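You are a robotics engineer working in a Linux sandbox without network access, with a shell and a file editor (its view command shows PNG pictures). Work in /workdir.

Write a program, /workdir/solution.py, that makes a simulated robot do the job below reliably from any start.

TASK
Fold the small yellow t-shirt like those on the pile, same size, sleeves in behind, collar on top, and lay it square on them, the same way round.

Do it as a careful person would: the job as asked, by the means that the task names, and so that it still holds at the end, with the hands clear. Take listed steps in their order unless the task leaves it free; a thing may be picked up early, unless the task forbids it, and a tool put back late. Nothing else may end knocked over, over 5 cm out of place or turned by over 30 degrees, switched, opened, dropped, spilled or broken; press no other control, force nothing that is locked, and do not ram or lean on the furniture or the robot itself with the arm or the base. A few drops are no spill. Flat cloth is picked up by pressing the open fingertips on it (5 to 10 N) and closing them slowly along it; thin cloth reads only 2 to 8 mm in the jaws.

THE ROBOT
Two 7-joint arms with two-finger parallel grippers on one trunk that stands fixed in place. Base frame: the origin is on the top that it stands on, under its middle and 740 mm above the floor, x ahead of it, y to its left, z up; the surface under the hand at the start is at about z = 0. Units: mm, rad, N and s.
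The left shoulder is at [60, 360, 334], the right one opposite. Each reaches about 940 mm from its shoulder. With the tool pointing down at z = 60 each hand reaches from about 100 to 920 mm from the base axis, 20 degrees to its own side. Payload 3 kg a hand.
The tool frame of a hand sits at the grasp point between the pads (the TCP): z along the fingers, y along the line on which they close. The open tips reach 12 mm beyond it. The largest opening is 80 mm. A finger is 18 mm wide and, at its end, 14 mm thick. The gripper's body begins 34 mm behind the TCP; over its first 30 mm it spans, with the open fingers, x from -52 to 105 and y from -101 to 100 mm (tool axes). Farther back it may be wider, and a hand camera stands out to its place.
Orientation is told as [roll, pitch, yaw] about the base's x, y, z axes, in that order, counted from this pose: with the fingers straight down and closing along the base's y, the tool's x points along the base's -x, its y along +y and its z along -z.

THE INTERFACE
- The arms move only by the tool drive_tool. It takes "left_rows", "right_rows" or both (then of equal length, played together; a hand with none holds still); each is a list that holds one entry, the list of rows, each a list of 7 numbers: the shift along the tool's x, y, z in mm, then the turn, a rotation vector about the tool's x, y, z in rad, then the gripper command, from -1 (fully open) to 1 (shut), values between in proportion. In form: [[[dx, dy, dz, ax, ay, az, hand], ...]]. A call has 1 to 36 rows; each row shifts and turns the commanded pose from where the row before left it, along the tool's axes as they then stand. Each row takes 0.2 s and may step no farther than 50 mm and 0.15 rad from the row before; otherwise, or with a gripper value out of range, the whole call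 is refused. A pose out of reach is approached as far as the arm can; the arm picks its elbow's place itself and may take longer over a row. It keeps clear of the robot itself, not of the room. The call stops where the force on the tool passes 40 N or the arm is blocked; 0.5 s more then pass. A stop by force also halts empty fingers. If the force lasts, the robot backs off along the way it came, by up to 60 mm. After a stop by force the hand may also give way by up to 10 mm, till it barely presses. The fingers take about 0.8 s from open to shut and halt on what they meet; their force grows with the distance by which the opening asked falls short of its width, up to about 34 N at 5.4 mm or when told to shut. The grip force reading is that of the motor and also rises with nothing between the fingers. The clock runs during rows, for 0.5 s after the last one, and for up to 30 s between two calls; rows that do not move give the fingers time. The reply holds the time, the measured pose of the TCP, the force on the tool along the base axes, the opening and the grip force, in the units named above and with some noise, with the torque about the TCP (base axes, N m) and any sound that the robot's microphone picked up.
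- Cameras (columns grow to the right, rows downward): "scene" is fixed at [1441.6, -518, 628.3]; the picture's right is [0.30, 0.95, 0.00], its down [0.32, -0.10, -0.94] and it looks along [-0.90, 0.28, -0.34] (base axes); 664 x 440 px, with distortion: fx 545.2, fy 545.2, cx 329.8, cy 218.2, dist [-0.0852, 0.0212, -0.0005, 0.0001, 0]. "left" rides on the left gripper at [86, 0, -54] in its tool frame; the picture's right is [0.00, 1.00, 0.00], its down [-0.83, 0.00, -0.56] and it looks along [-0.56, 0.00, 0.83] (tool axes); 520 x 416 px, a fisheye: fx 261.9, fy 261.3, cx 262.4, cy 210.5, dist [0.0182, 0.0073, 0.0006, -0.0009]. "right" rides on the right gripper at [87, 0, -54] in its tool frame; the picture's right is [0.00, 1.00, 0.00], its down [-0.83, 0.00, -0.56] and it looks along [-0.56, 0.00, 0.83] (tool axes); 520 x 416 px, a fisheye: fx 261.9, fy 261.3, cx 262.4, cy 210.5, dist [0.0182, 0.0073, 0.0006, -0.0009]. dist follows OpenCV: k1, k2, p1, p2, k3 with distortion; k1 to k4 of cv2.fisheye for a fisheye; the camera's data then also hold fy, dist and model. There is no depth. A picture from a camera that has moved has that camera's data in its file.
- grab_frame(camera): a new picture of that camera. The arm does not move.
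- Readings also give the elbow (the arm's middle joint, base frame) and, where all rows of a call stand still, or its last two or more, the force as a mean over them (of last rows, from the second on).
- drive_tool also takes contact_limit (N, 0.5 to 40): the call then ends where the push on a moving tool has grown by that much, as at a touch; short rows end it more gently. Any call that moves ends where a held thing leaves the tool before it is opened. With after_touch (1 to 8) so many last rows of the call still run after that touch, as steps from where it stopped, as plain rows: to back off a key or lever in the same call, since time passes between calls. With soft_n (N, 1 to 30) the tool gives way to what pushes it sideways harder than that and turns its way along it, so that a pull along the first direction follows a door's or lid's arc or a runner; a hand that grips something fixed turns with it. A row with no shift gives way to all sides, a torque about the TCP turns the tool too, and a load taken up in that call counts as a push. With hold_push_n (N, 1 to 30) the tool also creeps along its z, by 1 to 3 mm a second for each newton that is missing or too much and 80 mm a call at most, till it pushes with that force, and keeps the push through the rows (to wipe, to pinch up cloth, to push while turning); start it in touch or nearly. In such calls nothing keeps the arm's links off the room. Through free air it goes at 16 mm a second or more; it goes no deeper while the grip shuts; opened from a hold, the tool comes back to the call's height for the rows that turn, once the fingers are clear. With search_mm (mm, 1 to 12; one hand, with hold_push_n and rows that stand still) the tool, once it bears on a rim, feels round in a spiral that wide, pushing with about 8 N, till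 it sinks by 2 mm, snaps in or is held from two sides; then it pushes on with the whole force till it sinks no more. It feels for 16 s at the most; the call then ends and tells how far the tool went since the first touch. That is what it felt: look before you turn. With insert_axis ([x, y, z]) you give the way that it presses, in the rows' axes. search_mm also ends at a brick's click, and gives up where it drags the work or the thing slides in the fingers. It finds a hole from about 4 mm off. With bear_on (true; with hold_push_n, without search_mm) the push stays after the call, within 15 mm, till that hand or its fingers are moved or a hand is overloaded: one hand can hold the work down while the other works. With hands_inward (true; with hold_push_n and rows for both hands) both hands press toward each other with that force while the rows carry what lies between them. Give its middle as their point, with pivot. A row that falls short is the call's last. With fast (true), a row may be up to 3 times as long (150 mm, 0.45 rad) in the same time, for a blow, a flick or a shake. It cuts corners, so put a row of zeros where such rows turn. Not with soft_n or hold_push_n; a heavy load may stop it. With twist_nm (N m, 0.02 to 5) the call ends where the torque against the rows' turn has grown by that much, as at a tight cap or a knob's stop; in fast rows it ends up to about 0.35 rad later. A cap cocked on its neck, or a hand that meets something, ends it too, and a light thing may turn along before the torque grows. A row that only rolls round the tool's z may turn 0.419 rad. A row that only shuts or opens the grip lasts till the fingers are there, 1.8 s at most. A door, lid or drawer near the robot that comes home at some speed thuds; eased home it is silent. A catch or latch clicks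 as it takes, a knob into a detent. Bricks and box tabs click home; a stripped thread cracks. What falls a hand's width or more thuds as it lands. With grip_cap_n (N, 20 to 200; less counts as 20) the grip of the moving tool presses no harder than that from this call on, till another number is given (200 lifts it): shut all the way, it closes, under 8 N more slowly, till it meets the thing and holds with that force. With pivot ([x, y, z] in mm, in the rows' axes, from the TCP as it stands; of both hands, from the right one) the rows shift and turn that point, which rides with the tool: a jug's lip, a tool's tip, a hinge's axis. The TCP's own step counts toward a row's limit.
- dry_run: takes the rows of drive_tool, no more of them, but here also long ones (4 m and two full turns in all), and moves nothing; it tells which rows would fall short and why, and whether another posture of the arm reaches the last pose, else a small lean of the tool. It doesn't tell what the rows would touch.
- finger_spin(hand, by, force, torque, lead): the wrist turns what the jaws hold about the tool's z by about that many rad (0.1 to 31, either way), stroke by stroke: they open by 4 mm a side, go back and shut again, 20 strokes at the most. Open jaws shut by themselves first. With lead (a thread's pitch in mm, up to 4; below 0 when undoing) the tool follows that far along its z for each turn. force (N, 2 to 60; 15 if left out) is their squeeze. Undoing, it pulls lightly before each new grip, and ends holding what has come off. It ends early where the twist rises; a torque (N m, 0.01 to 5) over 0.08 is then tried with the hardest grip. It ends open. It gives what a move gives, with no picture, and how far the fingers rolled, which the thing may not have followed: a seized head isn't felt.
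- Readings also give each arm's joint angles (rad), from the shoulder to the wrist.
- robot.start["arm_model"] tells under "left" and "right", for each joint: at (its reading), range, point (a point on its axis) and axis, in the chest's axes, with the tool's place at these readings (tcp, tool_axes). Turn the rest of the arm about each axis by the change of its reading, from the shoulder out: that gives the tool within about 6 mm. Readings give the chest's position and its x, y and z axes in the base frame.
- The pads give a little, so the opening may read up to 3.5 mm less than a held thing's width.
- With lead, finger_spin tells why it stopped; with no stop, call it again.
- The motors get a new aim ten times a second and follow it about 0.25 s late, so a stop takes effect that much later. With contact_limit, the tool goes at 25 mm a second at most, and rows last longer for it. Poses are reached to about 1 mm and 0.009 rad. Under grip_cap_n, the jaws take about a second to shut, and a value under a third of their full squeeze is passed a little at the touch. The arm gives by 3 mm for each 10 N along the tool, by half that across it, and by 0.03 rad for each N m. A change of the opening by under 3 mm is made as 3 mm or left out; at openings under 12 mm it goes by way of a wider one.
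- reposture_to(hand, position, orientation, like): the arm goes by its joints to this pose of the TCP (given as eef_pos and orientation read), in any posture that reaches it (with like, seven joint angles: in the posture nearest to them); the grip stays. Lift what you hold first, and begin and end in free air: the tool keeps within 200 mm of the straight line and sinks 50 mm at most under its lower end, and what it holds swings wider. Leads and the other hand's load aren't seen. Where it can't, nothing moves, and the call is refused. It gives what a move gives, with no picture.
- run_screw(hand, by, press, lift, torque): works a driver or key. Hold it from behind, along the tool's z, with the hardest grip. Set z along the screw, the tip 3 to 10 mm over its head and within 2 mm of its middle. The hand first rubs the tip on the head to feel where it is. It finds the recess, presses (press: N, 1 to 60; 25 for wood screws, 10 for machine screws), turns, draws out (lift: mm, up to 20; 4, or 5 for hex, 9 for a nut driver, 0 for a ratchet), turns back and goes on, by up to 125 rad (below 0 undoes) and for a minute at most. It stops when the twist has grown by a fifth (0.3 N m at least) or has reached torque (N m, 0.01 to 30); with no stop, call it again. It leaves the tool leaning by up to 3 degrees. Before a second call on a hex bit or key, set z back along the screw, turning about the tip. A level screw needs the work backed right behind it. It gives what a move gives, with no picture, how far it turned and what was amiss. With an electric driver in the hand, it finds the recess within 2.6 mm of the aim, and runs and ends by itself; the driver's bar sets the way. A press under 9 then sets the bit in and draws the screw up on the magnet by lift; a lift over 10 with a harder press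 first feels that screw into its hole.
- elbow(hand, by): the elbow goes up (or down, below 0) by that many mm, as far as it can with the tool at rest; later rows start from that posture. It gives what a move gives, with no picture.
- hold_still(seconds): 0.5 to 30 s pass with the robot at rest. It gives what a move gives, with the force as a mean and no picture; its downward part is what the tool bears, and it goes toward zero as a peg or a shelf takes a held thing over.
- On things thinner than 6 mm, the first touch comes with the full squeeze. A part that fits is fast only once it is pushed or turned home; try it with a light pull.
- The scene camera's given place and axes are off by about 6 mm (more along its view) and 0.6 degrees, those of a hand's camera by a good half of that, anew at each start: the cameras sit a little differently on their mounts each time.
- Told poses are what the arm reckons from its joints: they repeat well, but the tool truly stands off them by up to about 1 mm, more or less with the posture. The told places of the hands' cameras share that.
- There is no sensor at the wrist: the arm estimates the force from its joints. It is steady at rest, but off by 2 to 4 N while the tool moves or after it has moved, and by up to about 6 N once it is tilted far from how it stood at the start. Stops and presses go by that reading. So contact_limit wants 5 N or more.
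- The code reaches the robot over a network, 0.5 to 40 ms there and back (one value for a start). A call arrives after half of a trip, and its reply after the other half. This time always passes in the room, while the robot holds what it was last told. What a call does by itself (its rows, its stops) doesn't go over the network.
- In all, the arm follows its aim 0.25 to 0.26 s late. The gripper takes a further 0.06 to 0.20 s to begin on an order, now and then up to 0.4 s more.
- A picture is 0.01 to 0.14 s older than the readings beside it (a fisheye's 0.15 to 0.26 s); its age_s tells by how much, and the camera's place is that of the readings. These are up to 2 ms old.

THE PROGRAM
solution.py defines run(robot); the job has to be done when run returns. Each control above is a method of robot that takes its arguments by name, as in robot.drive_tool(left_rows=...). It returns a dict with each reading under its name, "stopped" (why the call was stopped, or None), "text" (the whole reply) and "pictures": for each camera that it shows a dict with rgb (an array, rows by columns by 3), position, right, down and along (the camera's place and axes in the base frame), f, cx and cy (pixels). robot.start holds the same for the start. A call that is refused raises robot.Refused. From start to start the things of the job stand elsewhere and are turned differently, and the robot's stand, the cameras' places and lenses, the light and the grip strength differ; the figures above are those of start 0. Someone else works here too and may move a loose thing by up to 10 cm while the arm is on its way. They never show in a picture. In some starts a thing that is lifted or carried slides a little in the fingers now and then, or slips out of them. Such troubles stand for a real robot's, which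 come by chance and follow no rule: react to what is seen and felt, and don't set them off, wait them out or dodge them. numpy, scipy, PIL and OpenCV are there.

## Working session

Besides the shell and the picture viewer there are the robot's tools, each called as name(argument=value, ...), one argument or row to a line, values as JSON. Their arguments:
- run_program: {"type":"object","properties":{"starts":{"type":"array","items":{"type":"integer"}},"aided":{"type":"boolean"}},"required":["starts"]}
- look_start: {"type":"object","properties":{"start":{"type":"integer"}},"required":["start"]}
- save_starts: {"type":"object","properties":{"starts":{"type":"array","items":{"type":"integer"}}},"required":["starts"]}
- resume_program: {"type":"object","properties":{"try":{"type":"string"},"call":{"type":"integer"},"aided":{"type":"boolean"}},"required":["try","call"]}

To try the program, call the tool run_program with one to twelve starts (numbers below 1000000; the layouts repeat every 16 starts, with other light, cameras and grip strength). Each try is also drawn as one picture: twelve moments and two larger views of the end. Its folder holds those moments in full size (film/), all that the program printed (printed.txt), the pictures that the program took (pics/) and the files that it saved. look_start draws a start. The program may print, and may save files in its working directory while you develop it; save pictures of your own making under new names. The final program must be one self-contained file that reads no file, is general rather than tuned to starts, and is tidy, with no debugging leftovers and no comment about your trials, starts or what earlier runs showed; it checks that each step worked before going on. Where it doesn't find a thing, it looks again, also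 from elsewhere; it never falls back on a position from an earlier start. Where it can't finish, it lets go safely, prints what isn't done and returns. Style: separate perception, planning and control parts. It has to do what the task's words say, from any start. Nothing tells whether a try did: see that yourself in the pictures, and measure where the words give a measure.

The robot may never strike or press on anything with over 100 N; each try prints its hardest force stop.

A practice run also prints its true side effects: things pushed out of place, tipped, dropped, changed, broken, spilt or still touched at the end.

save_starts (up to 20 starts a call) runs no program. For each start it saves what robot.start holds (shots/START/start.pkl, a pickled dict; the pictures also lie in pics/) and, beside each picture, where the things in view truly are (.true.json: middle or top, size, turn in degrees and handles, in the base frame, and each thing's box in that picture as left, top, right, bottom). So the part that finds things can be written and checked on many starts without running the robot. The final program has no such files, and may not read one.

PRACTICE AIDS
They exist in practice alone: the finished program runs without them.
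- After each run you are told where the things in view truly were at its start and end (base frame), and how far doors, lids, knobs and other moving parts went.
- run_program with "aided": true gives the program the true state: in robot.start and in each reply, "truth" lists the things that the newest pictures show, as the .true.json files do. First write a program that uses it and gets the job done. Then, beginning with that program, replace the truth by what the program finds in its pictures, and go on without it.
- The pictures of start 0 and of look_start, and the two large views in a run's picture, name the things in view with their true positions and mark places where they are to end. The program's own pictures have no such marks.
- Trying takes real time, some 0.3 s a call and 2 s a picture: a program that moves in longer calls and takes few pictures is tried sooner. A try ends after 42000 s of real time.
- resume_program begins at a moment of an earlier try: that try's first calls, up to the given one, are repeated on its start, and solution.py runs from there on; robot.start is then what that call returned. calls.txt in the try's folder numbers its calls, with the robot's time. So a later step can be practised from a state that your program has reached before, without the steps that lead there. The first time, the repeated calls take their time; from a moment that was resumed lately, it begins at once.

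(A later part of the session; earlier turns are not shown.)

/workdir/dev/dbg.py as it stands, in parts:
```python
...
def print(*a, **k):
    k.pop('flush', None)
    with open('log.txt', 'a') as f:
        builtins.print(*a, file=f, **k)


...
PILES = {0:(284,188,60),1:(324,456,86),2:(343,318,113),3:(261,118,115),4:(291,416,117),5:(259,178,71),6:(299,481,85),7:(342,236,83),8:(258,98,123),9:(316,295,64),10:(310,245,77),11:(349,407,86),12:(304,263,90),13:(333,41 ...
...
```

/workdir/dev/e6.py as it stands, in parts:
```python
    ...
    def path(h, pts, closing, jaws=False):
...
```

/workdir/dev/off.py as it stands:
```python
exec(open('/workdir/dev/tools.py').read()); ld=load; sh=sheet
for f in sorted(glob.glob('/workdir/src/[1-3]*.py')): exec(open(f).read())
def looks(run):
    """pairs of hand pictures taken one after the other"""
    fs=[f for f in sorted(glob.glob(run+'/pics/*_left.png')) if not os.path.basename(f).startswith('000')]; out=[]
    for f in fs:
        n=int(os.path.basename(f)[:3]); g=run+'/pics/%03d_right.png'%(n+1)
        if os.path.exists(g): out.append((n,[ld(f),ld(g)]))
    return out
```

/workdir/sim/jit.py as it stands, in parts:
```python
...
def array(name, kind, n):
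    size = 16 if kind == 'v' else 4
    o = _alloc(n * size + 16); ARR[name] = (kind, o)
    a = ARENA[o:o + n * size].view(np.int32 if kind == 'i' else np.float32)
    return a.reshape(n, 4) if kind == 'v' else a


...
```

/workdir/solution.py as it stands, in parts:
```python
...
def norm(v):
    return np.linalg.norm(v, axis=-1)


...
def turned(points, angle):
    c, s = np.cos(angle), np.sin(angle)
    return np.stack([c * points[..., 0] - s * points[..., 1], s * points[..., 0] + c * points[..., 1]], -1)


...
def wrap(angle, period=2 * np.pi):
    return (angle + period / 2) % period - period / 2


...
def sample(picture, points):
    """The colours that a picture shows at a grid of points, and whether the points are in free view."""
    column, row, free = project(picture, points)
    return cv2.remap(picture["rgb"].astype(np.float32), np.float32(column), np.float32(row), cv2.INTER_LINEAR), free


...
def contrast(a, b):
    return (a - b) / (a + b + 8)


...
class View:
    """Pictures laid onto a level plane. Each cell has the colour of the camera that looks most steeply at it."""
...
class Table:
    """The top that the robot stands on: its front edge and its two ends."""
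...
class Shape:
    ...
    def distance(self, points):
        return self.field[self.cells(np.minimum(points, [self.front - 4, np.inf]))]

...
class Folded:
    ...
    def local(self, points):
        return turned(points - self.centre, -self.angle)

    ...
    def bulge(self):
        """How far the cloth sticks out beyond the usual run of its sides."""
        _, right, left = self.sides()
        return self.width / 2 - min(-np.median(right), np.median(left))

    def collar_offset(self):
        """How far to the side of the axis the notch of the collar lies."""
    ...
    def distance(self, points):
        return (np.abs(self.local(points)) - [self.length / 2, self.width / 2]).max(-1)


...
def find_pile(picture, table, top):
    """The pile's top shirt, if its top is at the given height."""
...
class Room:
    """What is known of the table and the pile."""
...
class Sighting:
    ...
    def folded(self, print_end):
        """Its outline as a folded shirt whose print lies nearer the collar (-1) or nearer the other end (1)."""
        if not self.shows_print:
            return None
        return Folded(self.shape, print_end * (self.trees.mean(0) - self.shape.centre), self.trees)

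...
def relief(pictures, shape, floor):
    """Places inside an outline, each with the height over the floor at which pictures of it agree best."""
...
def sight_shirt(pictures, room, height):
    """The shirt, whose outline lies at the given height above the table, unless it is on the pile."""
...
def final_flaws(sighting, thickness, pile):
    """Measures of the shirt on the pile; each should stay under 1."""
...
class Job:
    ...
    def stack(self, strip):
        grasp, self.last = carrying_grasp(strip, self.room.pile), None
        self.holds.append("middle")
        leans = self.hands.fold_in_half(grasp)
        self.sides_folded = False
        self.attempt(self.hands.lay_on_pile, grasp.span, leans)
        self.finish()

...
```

```bash
cd /workdir; ls runs/045_start201 runs/045_start201/film; tail -3 runs/045_start201/calls.txt | cut -c1-200; grep -c elbow runs/045_start*/calls.txt; cat dev/fin.py; python3 -c "
from PIL import Image; print(Image.open('/workdir/runs/045_start201/film.png').size)"
```

```text
runs/045_start201:
calls.txt
film
film.png
pics
printed.txt
solution.py

runs/045_start201/film:
00_0s.png
01_25s.png
02_49s.png
03_71s.png
04_102s.png
05_137s.png
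06_166s.png
07_214s.png
08_259s.png
09_329s.png
10_397s.png
11_476s.png
215 474.9 s grab_frame
216 476.3 s reposture_to
217 476.3 s grab_frame
runs/045_start111/calls.txt:3
runs/045_start201/calls.txt:2
# fin.py RUNS COLS W : last top picture and last scene picture of each try
import sys,cv2,json,glob,numpy as np
src=open('/workdir/dev/end.py').read(); exec(src[:src.index('for d in sum')])
for d in sum([sorted(glob.glob('/workdir/runs/'+g+'*')) for g in sys.argv[1].split(',')],[]):
    p=PILES[int(d.split('start')[1])%16]; g=sorted(glob.glob(d+'/pics/*_left.png'),key=lambda f:int(f.split('/')[-1].split('_')[0]))[-1]; f=sorted(glob.glob(d+'/pics/*_scene.png'),key=lambda f:int(f.split('/')[-1].split('_')[0]))[-1]
    a=cv2.warpAffine(crop(g,(*p[:2],55),150,W),cv2.getRotationMatrix2D((W/2,W/2),270-p[2],1),(W,W))
    im=np.vstack([a,crop(f,(*p[:2],50),170,W//2)]); cv2.putText(im,d.split('/')[-1],(3,13),0,.45,(0,0,255),1); ims.append(im)
cols=int(sys.argv[2]); ims+=[ims[0]*0]*(-len(ims)%cols)
cv2.imwrite('/workdir/tmp/a.png',np.vstack([np.hstack(ims[k:k+cols]) for k in range(0,len(ims),cols)]))
(1280, 1000)
```

View /workdir/runs/045_start201/film.png

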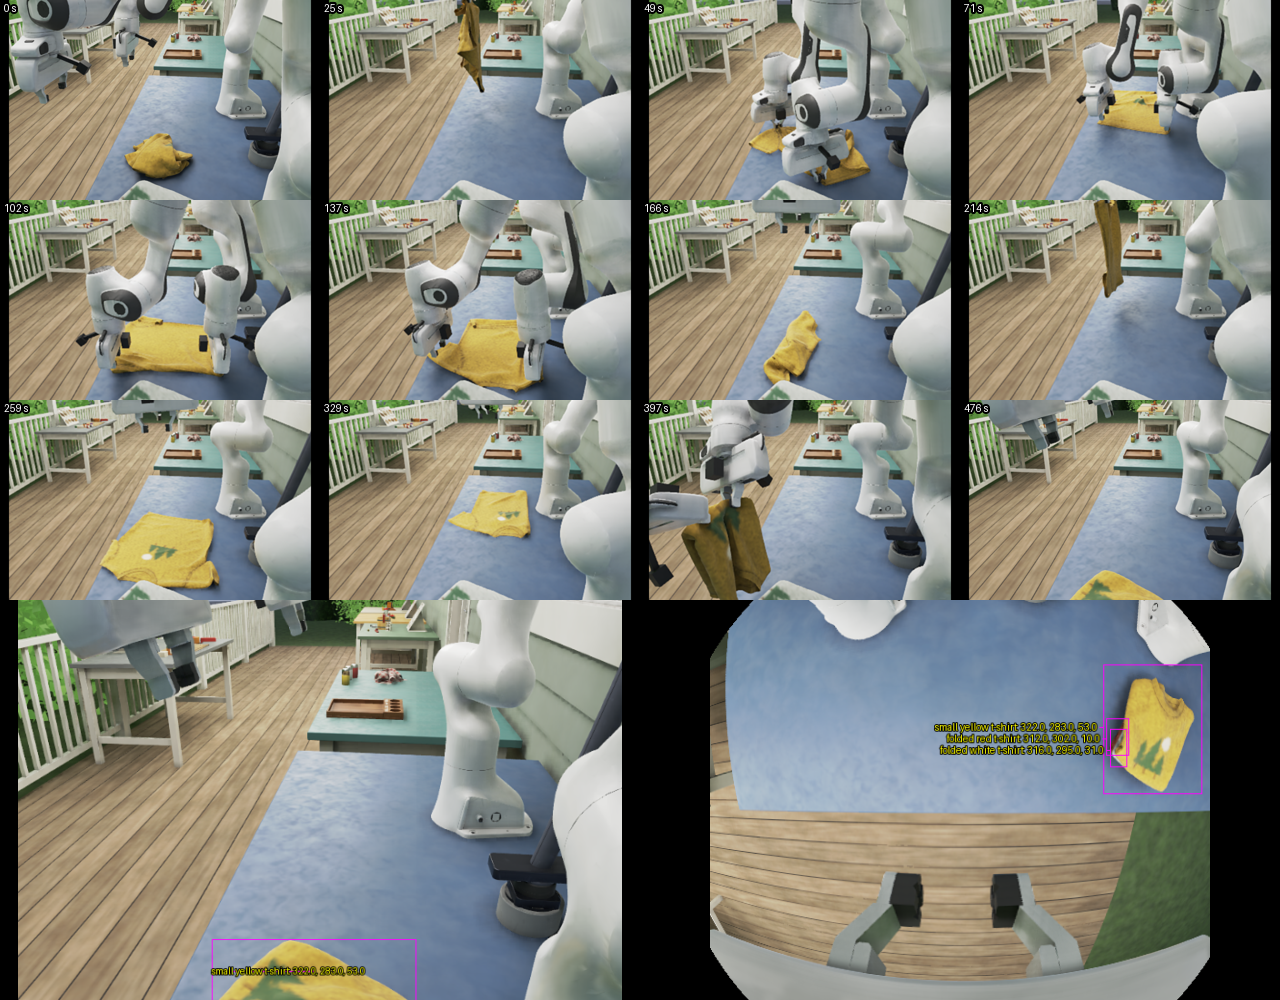

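```bash
cd /workdir && cat > dev/ev.py <<'EOF'
# ev.py RUNS : measures the end of unaided tries from their own pictures
exec(open('/workdir/dev/off.py').read())
exec([l for l in open('/workdir/dev/dbg.py') if l.startswith('PILES')][0])
ims=[];lab=[]
for d in sum([sorted(glob.glob('/workdir/runs/'+g+'*')) for g in sys.argv[1].split(',')],[]):
    s=int(d.split('start')[1]); c=np.array(PILES[s%16],float); room=Room(); room.table=Table(466 if s%16 in(6,15) else 512,-540,c[1]+200)
    fs=sorted(glob.glob(d+'/pics/*_left.png'),key=lambda f:int(os.path.basename(f).split('_')[0]))
    for f in fs[::-1]:
        p=ld(f)
        if norm(p['position'][:2]-c[:2]-[44,0])<25 and p['along'][2]<-.9:
            room.pile=find_pile(p,room.table,42)
            if room.pile: break
    P=[ld(f) for f in fs[-3:]]; pile=room.pile; S=pile and sight_shirt(P[2:],room,10)
    if not S or not S.folded(1): print(s,'NOT STACKED'); continue
    pl,th=relief(P,S.shape,42); fl=final_flaws(S,th.max(),pile); F=S.folded(1); o=pile.local(F.shape.edge); k=max(fl,key=fl.get)
    print(s,'L%d'%(s%16),'pile %dx%d shirt %dx%d edges %d turn %.0f bulge %d collar %d thick %d | %s %.2f'%(pile.length,pile.width,*np.ptp(o,axis=0),25*fl['its edges are off'],np.degrees(wrap(F.angle-pile.angle)),F.bulge(),F.collar_offset(),th.max(),k,fl[k]))
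    u=np.stack(np.meshgrid(np.arange(-145,145,1.12),np.arange(-145,145,1.12),indexing='ij'),-1); g=pile.centre+turned(u,pile.angle)
    im=sample(P[2],np.dstack([g,np.full(g.shape[:2],52.)]))[0]; im[(np.abs(pile.distance(g))<.6)&((u.sum(-1)//6)%2==0)]=(255,0,0); ims.append(np.uint8(im)); lab.append(s)
sh(ims,6,labels=lab)
EOF
python3 dev/ev.py 045; md5sum solution.py
```

```text
111 L15 pile 223x184 shirt 214x189 edges 12 turn -3 bulge 4 collar 0 thick 26 | it is not square 0.56
201 L9 pile 224x183 shirt 230x188 edges 9 turn 2 bulge 0 collar 1 thick 28 | its edges are off 0.40
eb74bea76208eeedecef91cb46ee65d6  solution.py
```

run_program(
  starts=[320,321,322,323,324,325,326,327,328,330,333,335],
)

```text
start 320: the program ran to its end; ended at 3453 s after 1526 calls; force stops 2, the hardest at 49 N; side effects: none; picture: runs/046_start320/film.png
truly, at the start (base frame, mm): small yellow t-shirt middle [346.0, -113.0, 22.0], its own corners (two of the hem, then the upper outer ends) [[400.0, -99.0, 3.0], [341.0, -118.0, 2.0], [326.0, -46.0, 1.0], [368.0, -234.0, 2.0]], the middle of its top edge [295.0, -138.0, 2.0], 22% lying open; folded white t-shirt middle [284.0, 188.0, 31.0], turned 60.0 degrees; folded red t-shirt middle [281.0, 195.0, 10.0], turned 57.0 degrees
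truly, at the end (base frame, mm): small yellow t-shirt middle [400.0, -157.0, 12.0], its own corners (two of the hem, then the upper outer ends) [[235.0, -227.0, 9.0], [243.0, -84.0, 16.0], [534.0, -102.0, -8.0], [517.0, -188.0, 45.0]], the middle of its top edge [542.0, -133.0, 13.0], 52% lying open; folded white t-shirt middle [284.0, 188.0, 31.0], turned 60.0 degrees
Not done: the shirt does not lie folded on the pile.

start 321: the program ran to its end; ended at 313 s after 137 calls; force stops 0; side effects: none; picture: runs/046_start321/film.png
truly, at the start (base frame, mm): small yellow t-shirt middle [283.0, 193.0, 22.0], its own corners (two of the hem, then the upper outer ends) [[338.0, 201.0, 3.0], [278.0, 189.0, 2.0], [269.0, 262.0, 1.0], [293.0, 70.0, 2.0]], the middle of its top edge [229.0, 173.0, 2.0], 22% lying open; folded white t-shirt middle [324.0, 456.0, 31.0], turned 86.0 degrees; folded red t-shirt middle [314.0, 468.0, 10.0], turned 83.0 degrees
truly, at the end (base frame, mm): small yellow t-shirt middle [332.0, 450.0, 55.0], its own corners (two of the hem, then the upper outer ends) [[231.0, 417.0, 43.0], [268.0, 474.0, 47.0], [269.0, 434.0, 50.0], [272.0, 503.0, 62.0]], the middle of its top edge [219.0, 455.0, 43.0], 27% lying open; folded white t-shirt middle [324.0, 456.0, 31.0], turned 86.0 degrees; folded red t-shirt middle [314.0, 468.0, 10.0], turned 83.0 degrees
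The shirt lies folded on the pile.

start 322: the program ran to its end; ended at 256 s after 130 calls; force stops 0; side effects: none; picture: runs/046_start322/film.png
truly, at the start (base frame, mm): small yellow t-shirt middle [268.0, 20.0, 22.0], its own corners (two of the hem, then the upper outer ends) [[315.0, 50.0, 3.0], [265.0, 14.0, 2.0], [227.0, 77.0, 1.0], [327.0, -88.0, 2.0]], the middle of its top edge [227.0, -21.0, 2.0], 22% lying open; folded white t-shirt middle [343.0, 318.0, 31.0], turned 113.0 degrees; folded red t-shirt middle [331.0, 321.0, 10.0], turned 111.0 degrees
truly, at the end (base frame, mm): small yellow t-shirt middle [347.0, 325.0, 54.0], its own corners (two of the hem, then the upper outer ends) [[275.0, 263.0, 43.0], [247.0, 320.0, 49.0], [316.0, 288.0, 50.0], [289.0, 341.0, 64.0]], the middle of its top edge [247.0, 289.0, 44.0], 27% lying open; folded white t-shirt middle [344.0, 318.0, 31.0], turned 113.0 degrees; folded red t-shirt middle [331.0, 321.0, 10.0], turned 111.0 degrees
The shirt lies folded on the pile.

start 323: the program ran to its end; ended at 1085 s after 515 calls; force stops 0; side effects: none; picture: runs/046_start323/film.png
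truly, at the start (base frame, mm): small yellow t-shirt middle [318.0, -200.0, 22.0], its own corners (two of the hem, then the upper outer ends) [[361.0, -164.0, 3.0], [315.0, -206.0, 2.0], [271.0, -148.0, 1.0], [389.0, -300.0, 2.0]], the middle of its top edge [282.0, -245.0, 2.0], 22% lying open
truly, at the end (base frame, mm): small yellow t-shirt middle [264.0, 110.0, 53.0], its own corners (two of the hem, then the upper outer ends) [[198.0, 0.0, 40.0], [165.0, 95.0, 48.0], [217.0, 97.0, 53.0], [213.0, 111.0, 64.0]], the middle of its top edge [165.0, 70.0, 44.0], 28% lying open; folded white t-shirt middle [261.0, 118.0, 31.0], turned 115.0 degrees; folded red t-shirt middle [249.0, 122.0, 10.0], turned 113.0 degrees
The shirt lies folded on the pile.

start 324: the program ran to its end; ended at 381 s after 166 calls; force stops 0; side effects: none; picture: runs/046_start324/film.png
truly, at the start (base frame, mm): small yellow t-shirt middle [319.0, 73.0, 22.0], its own corners (two of the hem, then the upper outer ends) [[369.0, 98.0, 3.0], [315.0, 67.0, 2.0], [284.0, 134.0, 1.0], [367.0, -40.0, 2.0]], the middle of its top edge [274.0, 37.0, 2.0], 22% lying open; folded white t-shirt middle [291.0, 416.0, 31.0], turned 117.0 degrees; folded red t-shirt middle [279.0, 422.0, 10.0], turned 115.0 degrees
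truly, at the end (base frame, mm): small yellow t-shirt middle [309.0, 423.0, 54.0], its own corners (two of the hem, then the upper outer ends) [[246.0, 384.0, 45.0], [231.0, 401.0, 51.0], [299.0, 356.0, 60.0], [283.0, 405.0, 56.0]], the middle of its top edge [217.0, 364.0, 43.0], 26% lying open; folded white t-shirt middle [291.0, 416.0, 31.0], turned 117.0 degrees; folded red t-shirt middle [279.0, 422.0, 10.0], turned 115.0 degrees
The shirt lies folded on the pile.

start 325: the program ran to its end; ended at 461 s after 208 calls; force stops 1, the hardest at 46 N; side effects: none; picture: runs/046_start325/film.png
truly, at the start (base frame, mm): small yellow t-shirt middle [286.0, -69.0, 22.0], its own corners (two of the hem, then the upper outer ends) [[341.0, -64.0, 3.0], [280.0, -73.0, 2.0], [276.0, 1.0, 1.0], [288.0, -192.0, 2.0]], the middle of its top edge [231.0, -86.0, 2.0], 22% lying open; folded white t-shirt middle [259.0, 178.0, 31.0], turned 71.0 degrees; folded red t-shirt middle [253.0, 187.0, 10.0], turned 69.0 degrees
truly, at the end (base frame, mm): small yellow t-shirt middle [268.0, 181.0, 53.0], its own corners (two of the hem, then the upper outer ends) [[174.0, 176.0, 46.0], [184.0, 277.0, 53.0], [204.0, 162.0, 67.0], [227.0, 215.0, 51.0]], the middle of its top edge [167.0, 207.0, 43.0], 27% lying open; folded white t-shirt middle [259.0, 178.0, 31.0], turned 71.0 degrees; folded red t-shirt middle [253.0, 187.0, 10.0], turned 69.0 degrees
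The shirt lies folded on the pile.

start 326: the program ran to its end; ended at 873 s after 405 calls; force stops 1, the hardest at 40 N; side effects: none; picture: runs/046_start326/film.png
truly, at the start (base frame, mm): small yellow t-shirt middle [280.0, 208.0, 22.0], its own corners (two of the hem, then the upper outer ends) [[330.0, 232.0, 3.0], [276.0, 202.0, 2.0], [247.0, 270.0, 1.0], [326.0, 94.0, 2.0]], the middle of its top edge [235.0, 172.0, 2.0], 22% lying open; folded white t-shirt middle [299.0, 480.0, 31.0], turned 85.0 degrees; folded red t-shirt middle [290.0, 494.0, 10.0], turned 82.0 degrees
truly, at the end (base frame, mm): small yellow t-shirt middle [315.0, 488.0, 55.0], its own corners (two of the hem, then the upper outer ends) [[241.0, 495.0, 43.0], [222.0, 522.0, 44.0], [276.0, 430.0, 64.0], [255.0, 522.0, 55.0]], the middle of its top edge [206.0, 498.0, 49.0], 26% lying open; folded white t-shirt middle [299.0, 480.0, 31.0], turned 85.0 degrees; folded red t-shirt middle [290.0, 494.0, 10.0], turned 82.0 degrees
The shirt lies folded on the pile.

start 327: the program ran to its end; ended at 229 s after 112 calls; force stops 0; side effects: none; picture: runs/046_start327/film.png
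truly, at the start (base frame, mm): small yellow t-shirt middle [229.0, -4.0, 22.0], its own corners (two of the hem, then the upper outer ends) [[275.0, 27.0, 3.0], [226.0, -11.0, 2.0], [186.0, 52.0, 1.0], [291.0, -111.0, 2.0]], the middle of its top edge [189.0, -46.0, 2.0], 22% lying open; folded white t-shirt middle [342.0, 236.0, 31.0], turned 83.0 degrees; folded red t-shirt middle [333.0, 251.0, 10.0], turned 80.0 degrees
truly, at the end (base frame, mm): small yellow t-shirt middle [354.0, 231.0, 54.0], its own corners (two of the hem, then the upper outer ends) [[251.0, 216.0, 43.0], [285.0, 260.0, 43.0], [298.0, 225.0, 50.0], [331.0, 307.0, 55.0]], the middle of its top edge [250.0, 245.0, 43.0], 26% lying open; folded white t-shirt middle [342.0, 236.0, 31.0], turned 83.0 degrees; folded red t-shirt middle [333.0, 251.0, 10.0], turned 80.0 degrees
The shirt lies folded on the pile.

start 328: the program ran to its end; ended at 814 s after 389 calls; force stops 1, the hardest at 52 N; side effects: none; picture: runs/046_start328/film.png
truly, at the start (base frame, mm): small yellow t-shirt middle [351.0, -195.0, 22.0], its own corners (two of the hem, then the upper outer ends) [[405.0, -182.0, 3.0], [346.0, -200.0, 2.0], [331.0, -128.0, 1.0], [372.0, -316.0, 2.0]], the middle of its top edge [300.0, -220.0, 2.0], 22% lying open
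truly, at the end (base frame, mm): small yellow t-shirt middle [259.0, 108.0, 54.0], its own corners (two of the hem, then the upper outer ends) [[213.0, 19.0, 47.0], [196.0, 85.0, 52.0], [215.0, 92.0, 55.0], [194.0, 101.0, 62.0]], the middle of its top edge [155.0, 51.0, 43.0], 29% lying open; folded white t-shirt middle [258.0, 99.0, 31.0], turned 123.0 degrees; folded red t-shirt middle [246.0, 103.0, 10.0], turned 121.0 degrees
Letting go because the fingers did not get hold of the cloth
The shirt lies folded on the pile.

start 330: the program ran to its end; ended at 603 s after 291 calls; force stops 2, the hardest at 51 N; side effects: none; picture: runs/046_start330/film.png
truly, at the start (base frame, mm): small yellow t-shirt middle [269.0, 10.0, 22.0], its own corners (two of the hem, then the upper outer ends) [[318.0, 36.0, 3.0], [265.0, 4.0, 2.0], [233.0, 71.0, 1.0], [318.0, -103.0, 2.0]], the middle of its top edge [225.0, -27.0, 2.0], 22% lying open; folded white t-shirt middle [310.0, 245.0, 31.0], turned 77.0 degrees; folded red t-shirt middle [302.0, 257.0, 10.0], turned 75.0 degrees
truly, at the end (base frame, mm): small yellow t-shirt middle [319.0, 239.0, 53.0], its own corners (two of the hem, then the upper outer ends) [[192.0, 205.0, 41.0], [244.0, 265.0, 58.0], [279.0, 236.0, 49.0], [293.0, 290.0, 65.0]], the middle of its top edge [215.0, 253.0, 43.0], 27% lying open; folded white t-shirt middle [310.0, 245.0, 31.0], turned 77.0 degrees; folded red t-shirt middle [302.0, 257.0, 10.0], turned 75.0 degrees
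The shirt lies folded on the pile.

start 333: the program ran to its end; ended at 280 s after 135 calls; force stops 0; side effects: none; picture: runs/046_start333/film.png
truly, at the start (base frame, mm): small yellow t-shirt middle [274.0, 73.0, 22.0], its own corners (two of the hem, then the upper outer ends) [[327.0, 89.0, 3.0], [269.0, 68.0, 2.0], [250.0, 139.0, 1.0], [301.0, -47.0, 2.0]], the middle of its top edge [223.0, 45.0, 2.0], 22% lying open; folded white t-shirt middle [333.0, 419.0, 31.0], turned 66.0 degrees; folded red t-shirt middle [328.0, 425.0, 10.0], turned 64.0 degrees
truly, at the end (base frame, mm): small yellow t-shirt middle [337.0, 411.0, 54.0], its own corners (two of the hem, then the upper outer ends) [[233.0, 409.0, 43.0], [269.0, 489.0, 51.0], [269.0, 419.0, 52.0], [304.0, 471.0, 64.0]], the middle of its top edge [241.0, 459.0, 43.0], 27% lying open; folded white t-shirt middle [333.0, 419.0, 31.0], turned 66.0 degrees; folded red t-shirt middle [328.0, 425.0, 10.0], turned 64.0 degrees
The shirt lies folded on the pile.

start 335: the program ran to its end; ended at 823 s after 373 calls; force stops 0; side effects: none; picture: runs/046_start335/film.png
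truly, at the start (base frame, mm): small yellow t-shirt middle [297.0, 238.0, 22.0], its own corners (two of the hem, then the upper outer ends) [[352.0, 239.0, 3.0], [291.0, 234.0, 2.0], [291.0, 308.0, 1.0], [291.0, 115.0, 2.0]], the middle of its top edge [241.0, 224.0, 2.0], 22% lying open; folded white t-shirt middle [238.0, 542.0, 31.0], turned 98.0 degrees; folded red t-shirt middle [224.0, 543.0, 10.0], turned 95.0 degrees
truly, at the end (base frame, mm): small yellow t-shirt middle [239.0, 536.0, 56.0], its own corners (two of the hem, then the upper outer ends) [[165.0, 499.0, 43.0], [173.0, 551.0, 49.0], [187.0, 473.0, 64.0], [223.0, 536.0, 54.0]], the middle of its top edge [149.0, 535.0, 43.0], 26% lying open; folded white t-shirt middle [238.0, 542.0, 31.0], turned 98.0 degrees; folded red t-shirt middle [224.0, 543.0, 10.0], turned 95.0 degrees
Letting go because no two corners of the shirt are within reach
Letting go because no two corners of the shirt are within reach
The shirt lies folded on the pile.
```

```bash
cd /workdir; md5sum solution.py; python3 dev/ev.py 046
```

```text
eb74bea76208eeedecef91cb46ee65d6  solution.py
320 L0 pile 226x185 shirt 318x330 edges 355 turn 30 bulge 28 collar 25 thick 74 | its edges are off 14.22
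321 L1 pile 226x186 shirt 226x188 edges 10 turn 0 bulge 5 collar -1 thick 30 | it is not square 0.57
322 L2 pile 226x186 shirt 223x192 edges 5 turn -0 bulge 5 collar 8 thick 32 | it is not square 0.54
323 L3 pile 226x185 shirt 221x203 edges 20 turn 1 bulge 4 collar 10 thick 30 | its edges are off 0.83
324 L4 pile 222x183 shirt 228x173 edges 7 turn 1 bulge 1 collar -7 thick 26 | its size is off 0.41
325 L5 pile 222x184 shirt 221x193 edges 11 turn -2 bulge 3 collar -8 thick 24 | it is not square 0.55
326 L6 pile 226x186 shirt 227x176 edges 17 turn -0 bulge 1 collar -5 thick 32 | its edges are off 0.70
327 L7 pile 225x187 shirt 225x176 edges 10 turn -2 bulge 0 collar -2 thick 34 | it is not flat 0.52
328 L8 pile 227x186 shirt 233x204 edges 19 turn -4 bulge 4 collar -1 thick 34 | its edges are off 0.77
330 L10 pile 225x187 shirt 222x189 edges 11 turn 5 bulge 2 collar -1 thick 34 | it is turned against the pile 0.58
333 L13 pile 220x182 shirt 217x195 edges 9 turn -2 bulge 7 collar 1 thick 22 | it is not square 0.69
335 L15 pile 223x184 shirt 219x176 edges 13 turn -2 bulge 2 collar 4 thick 22 | its edges are off 0.55
```

View /workdir/tmp/a.png

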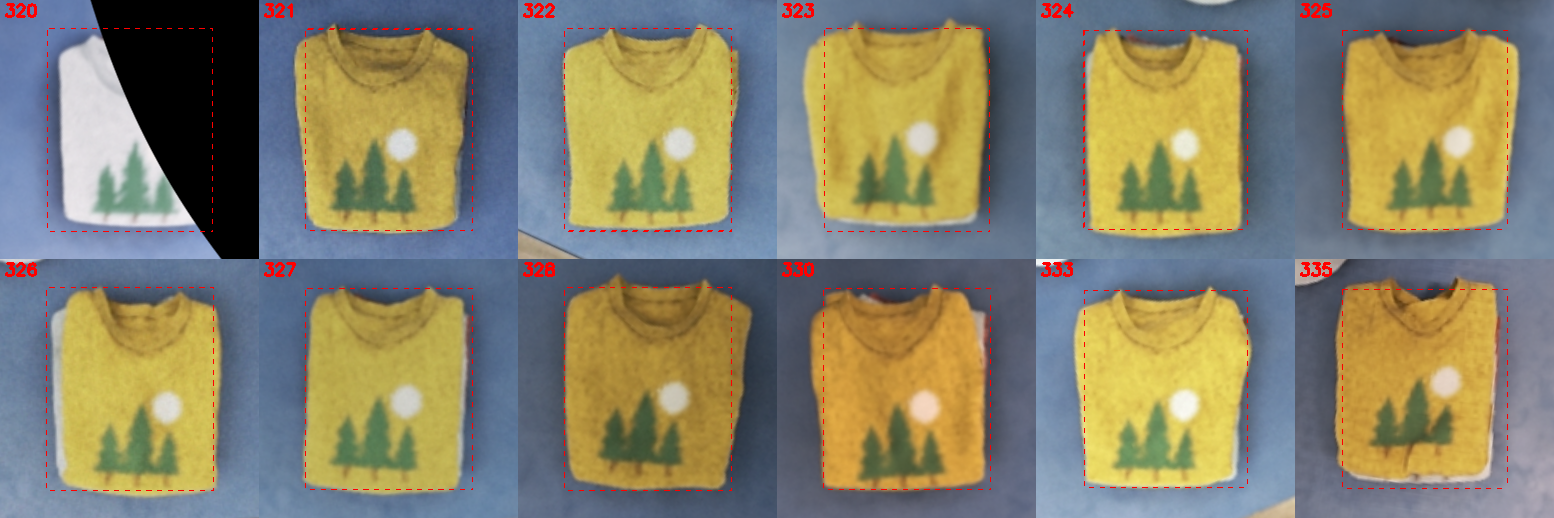

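```bash
cd /workdir && cmp solution.py runs/046_start320/solution.py && echo same; cat runs/046_start320/printed.txt; cat > tmp/p5.py <<'EOF'
exec(open('/workdir/dev/off.py').read())
d='/workdir/runs/046_start320/pics'; num=lambda f:int(os.path.basename(f).split('_')[0])
R={num(f):f for f in glob.glob(d+'/*_right.png')}
L=[(num(f),f,R[num(f)+1]) for f in sorted(glob.glob(d+'/*_left.png'),key=num) if num(f)+1 in R]
pick=sorted(set(list(range(0,12,2))+list(np.linspace(12,len(L)-1,18).astype(int)))); print(len(L),'looks')
on=[]
for k,f in enumerate(sorted(glob.glob(d+'/*_left.png'),key=num)):
    col,fr=sample(ld(f),np.array([[[284+u,188+v,55.] for u in (-30,0) for v in (-30,0,30)]]))
    if fr.all() and (contrast(col[...,0],col[...,2])>.2).mean()>.6: on.append(num(f))
print('pictures with yellow on the pile',on)
sh([np.uint8(View([ld(L[i][1]),ld(L[i][2])]).rgb[60:320,200:520]) for i in pick],6,labels=pick,scale=.8)
EOF
python3 tmp/p5.py
```

```text
same
Not done: the shirt does not lie folded on the pile.
128 looks
pictures with yellow on the pile [949, 952, 955, 986, 989, 992, 994]
```

View /workdir/tmp/a.png

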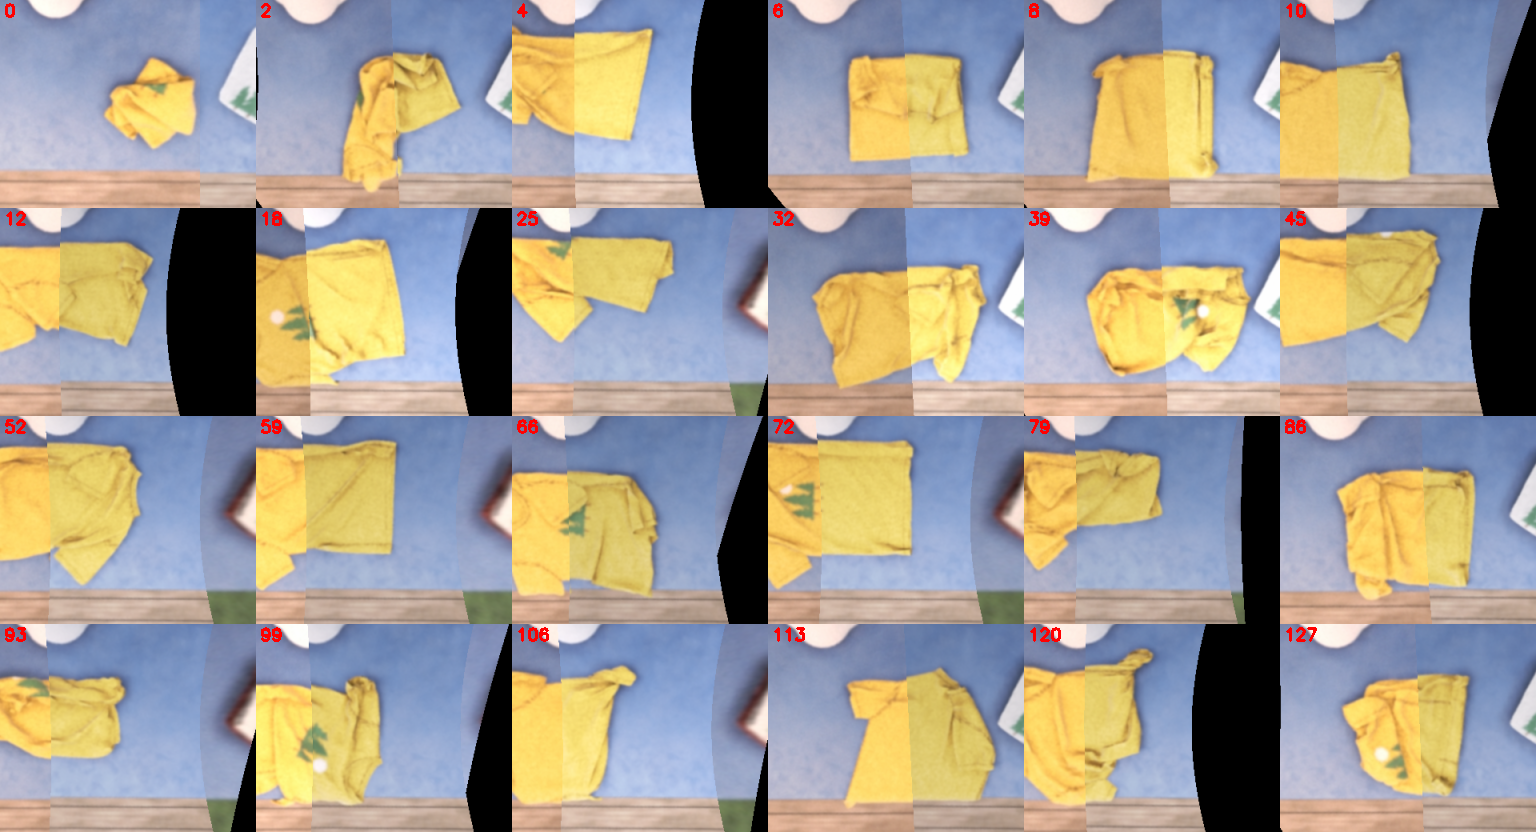

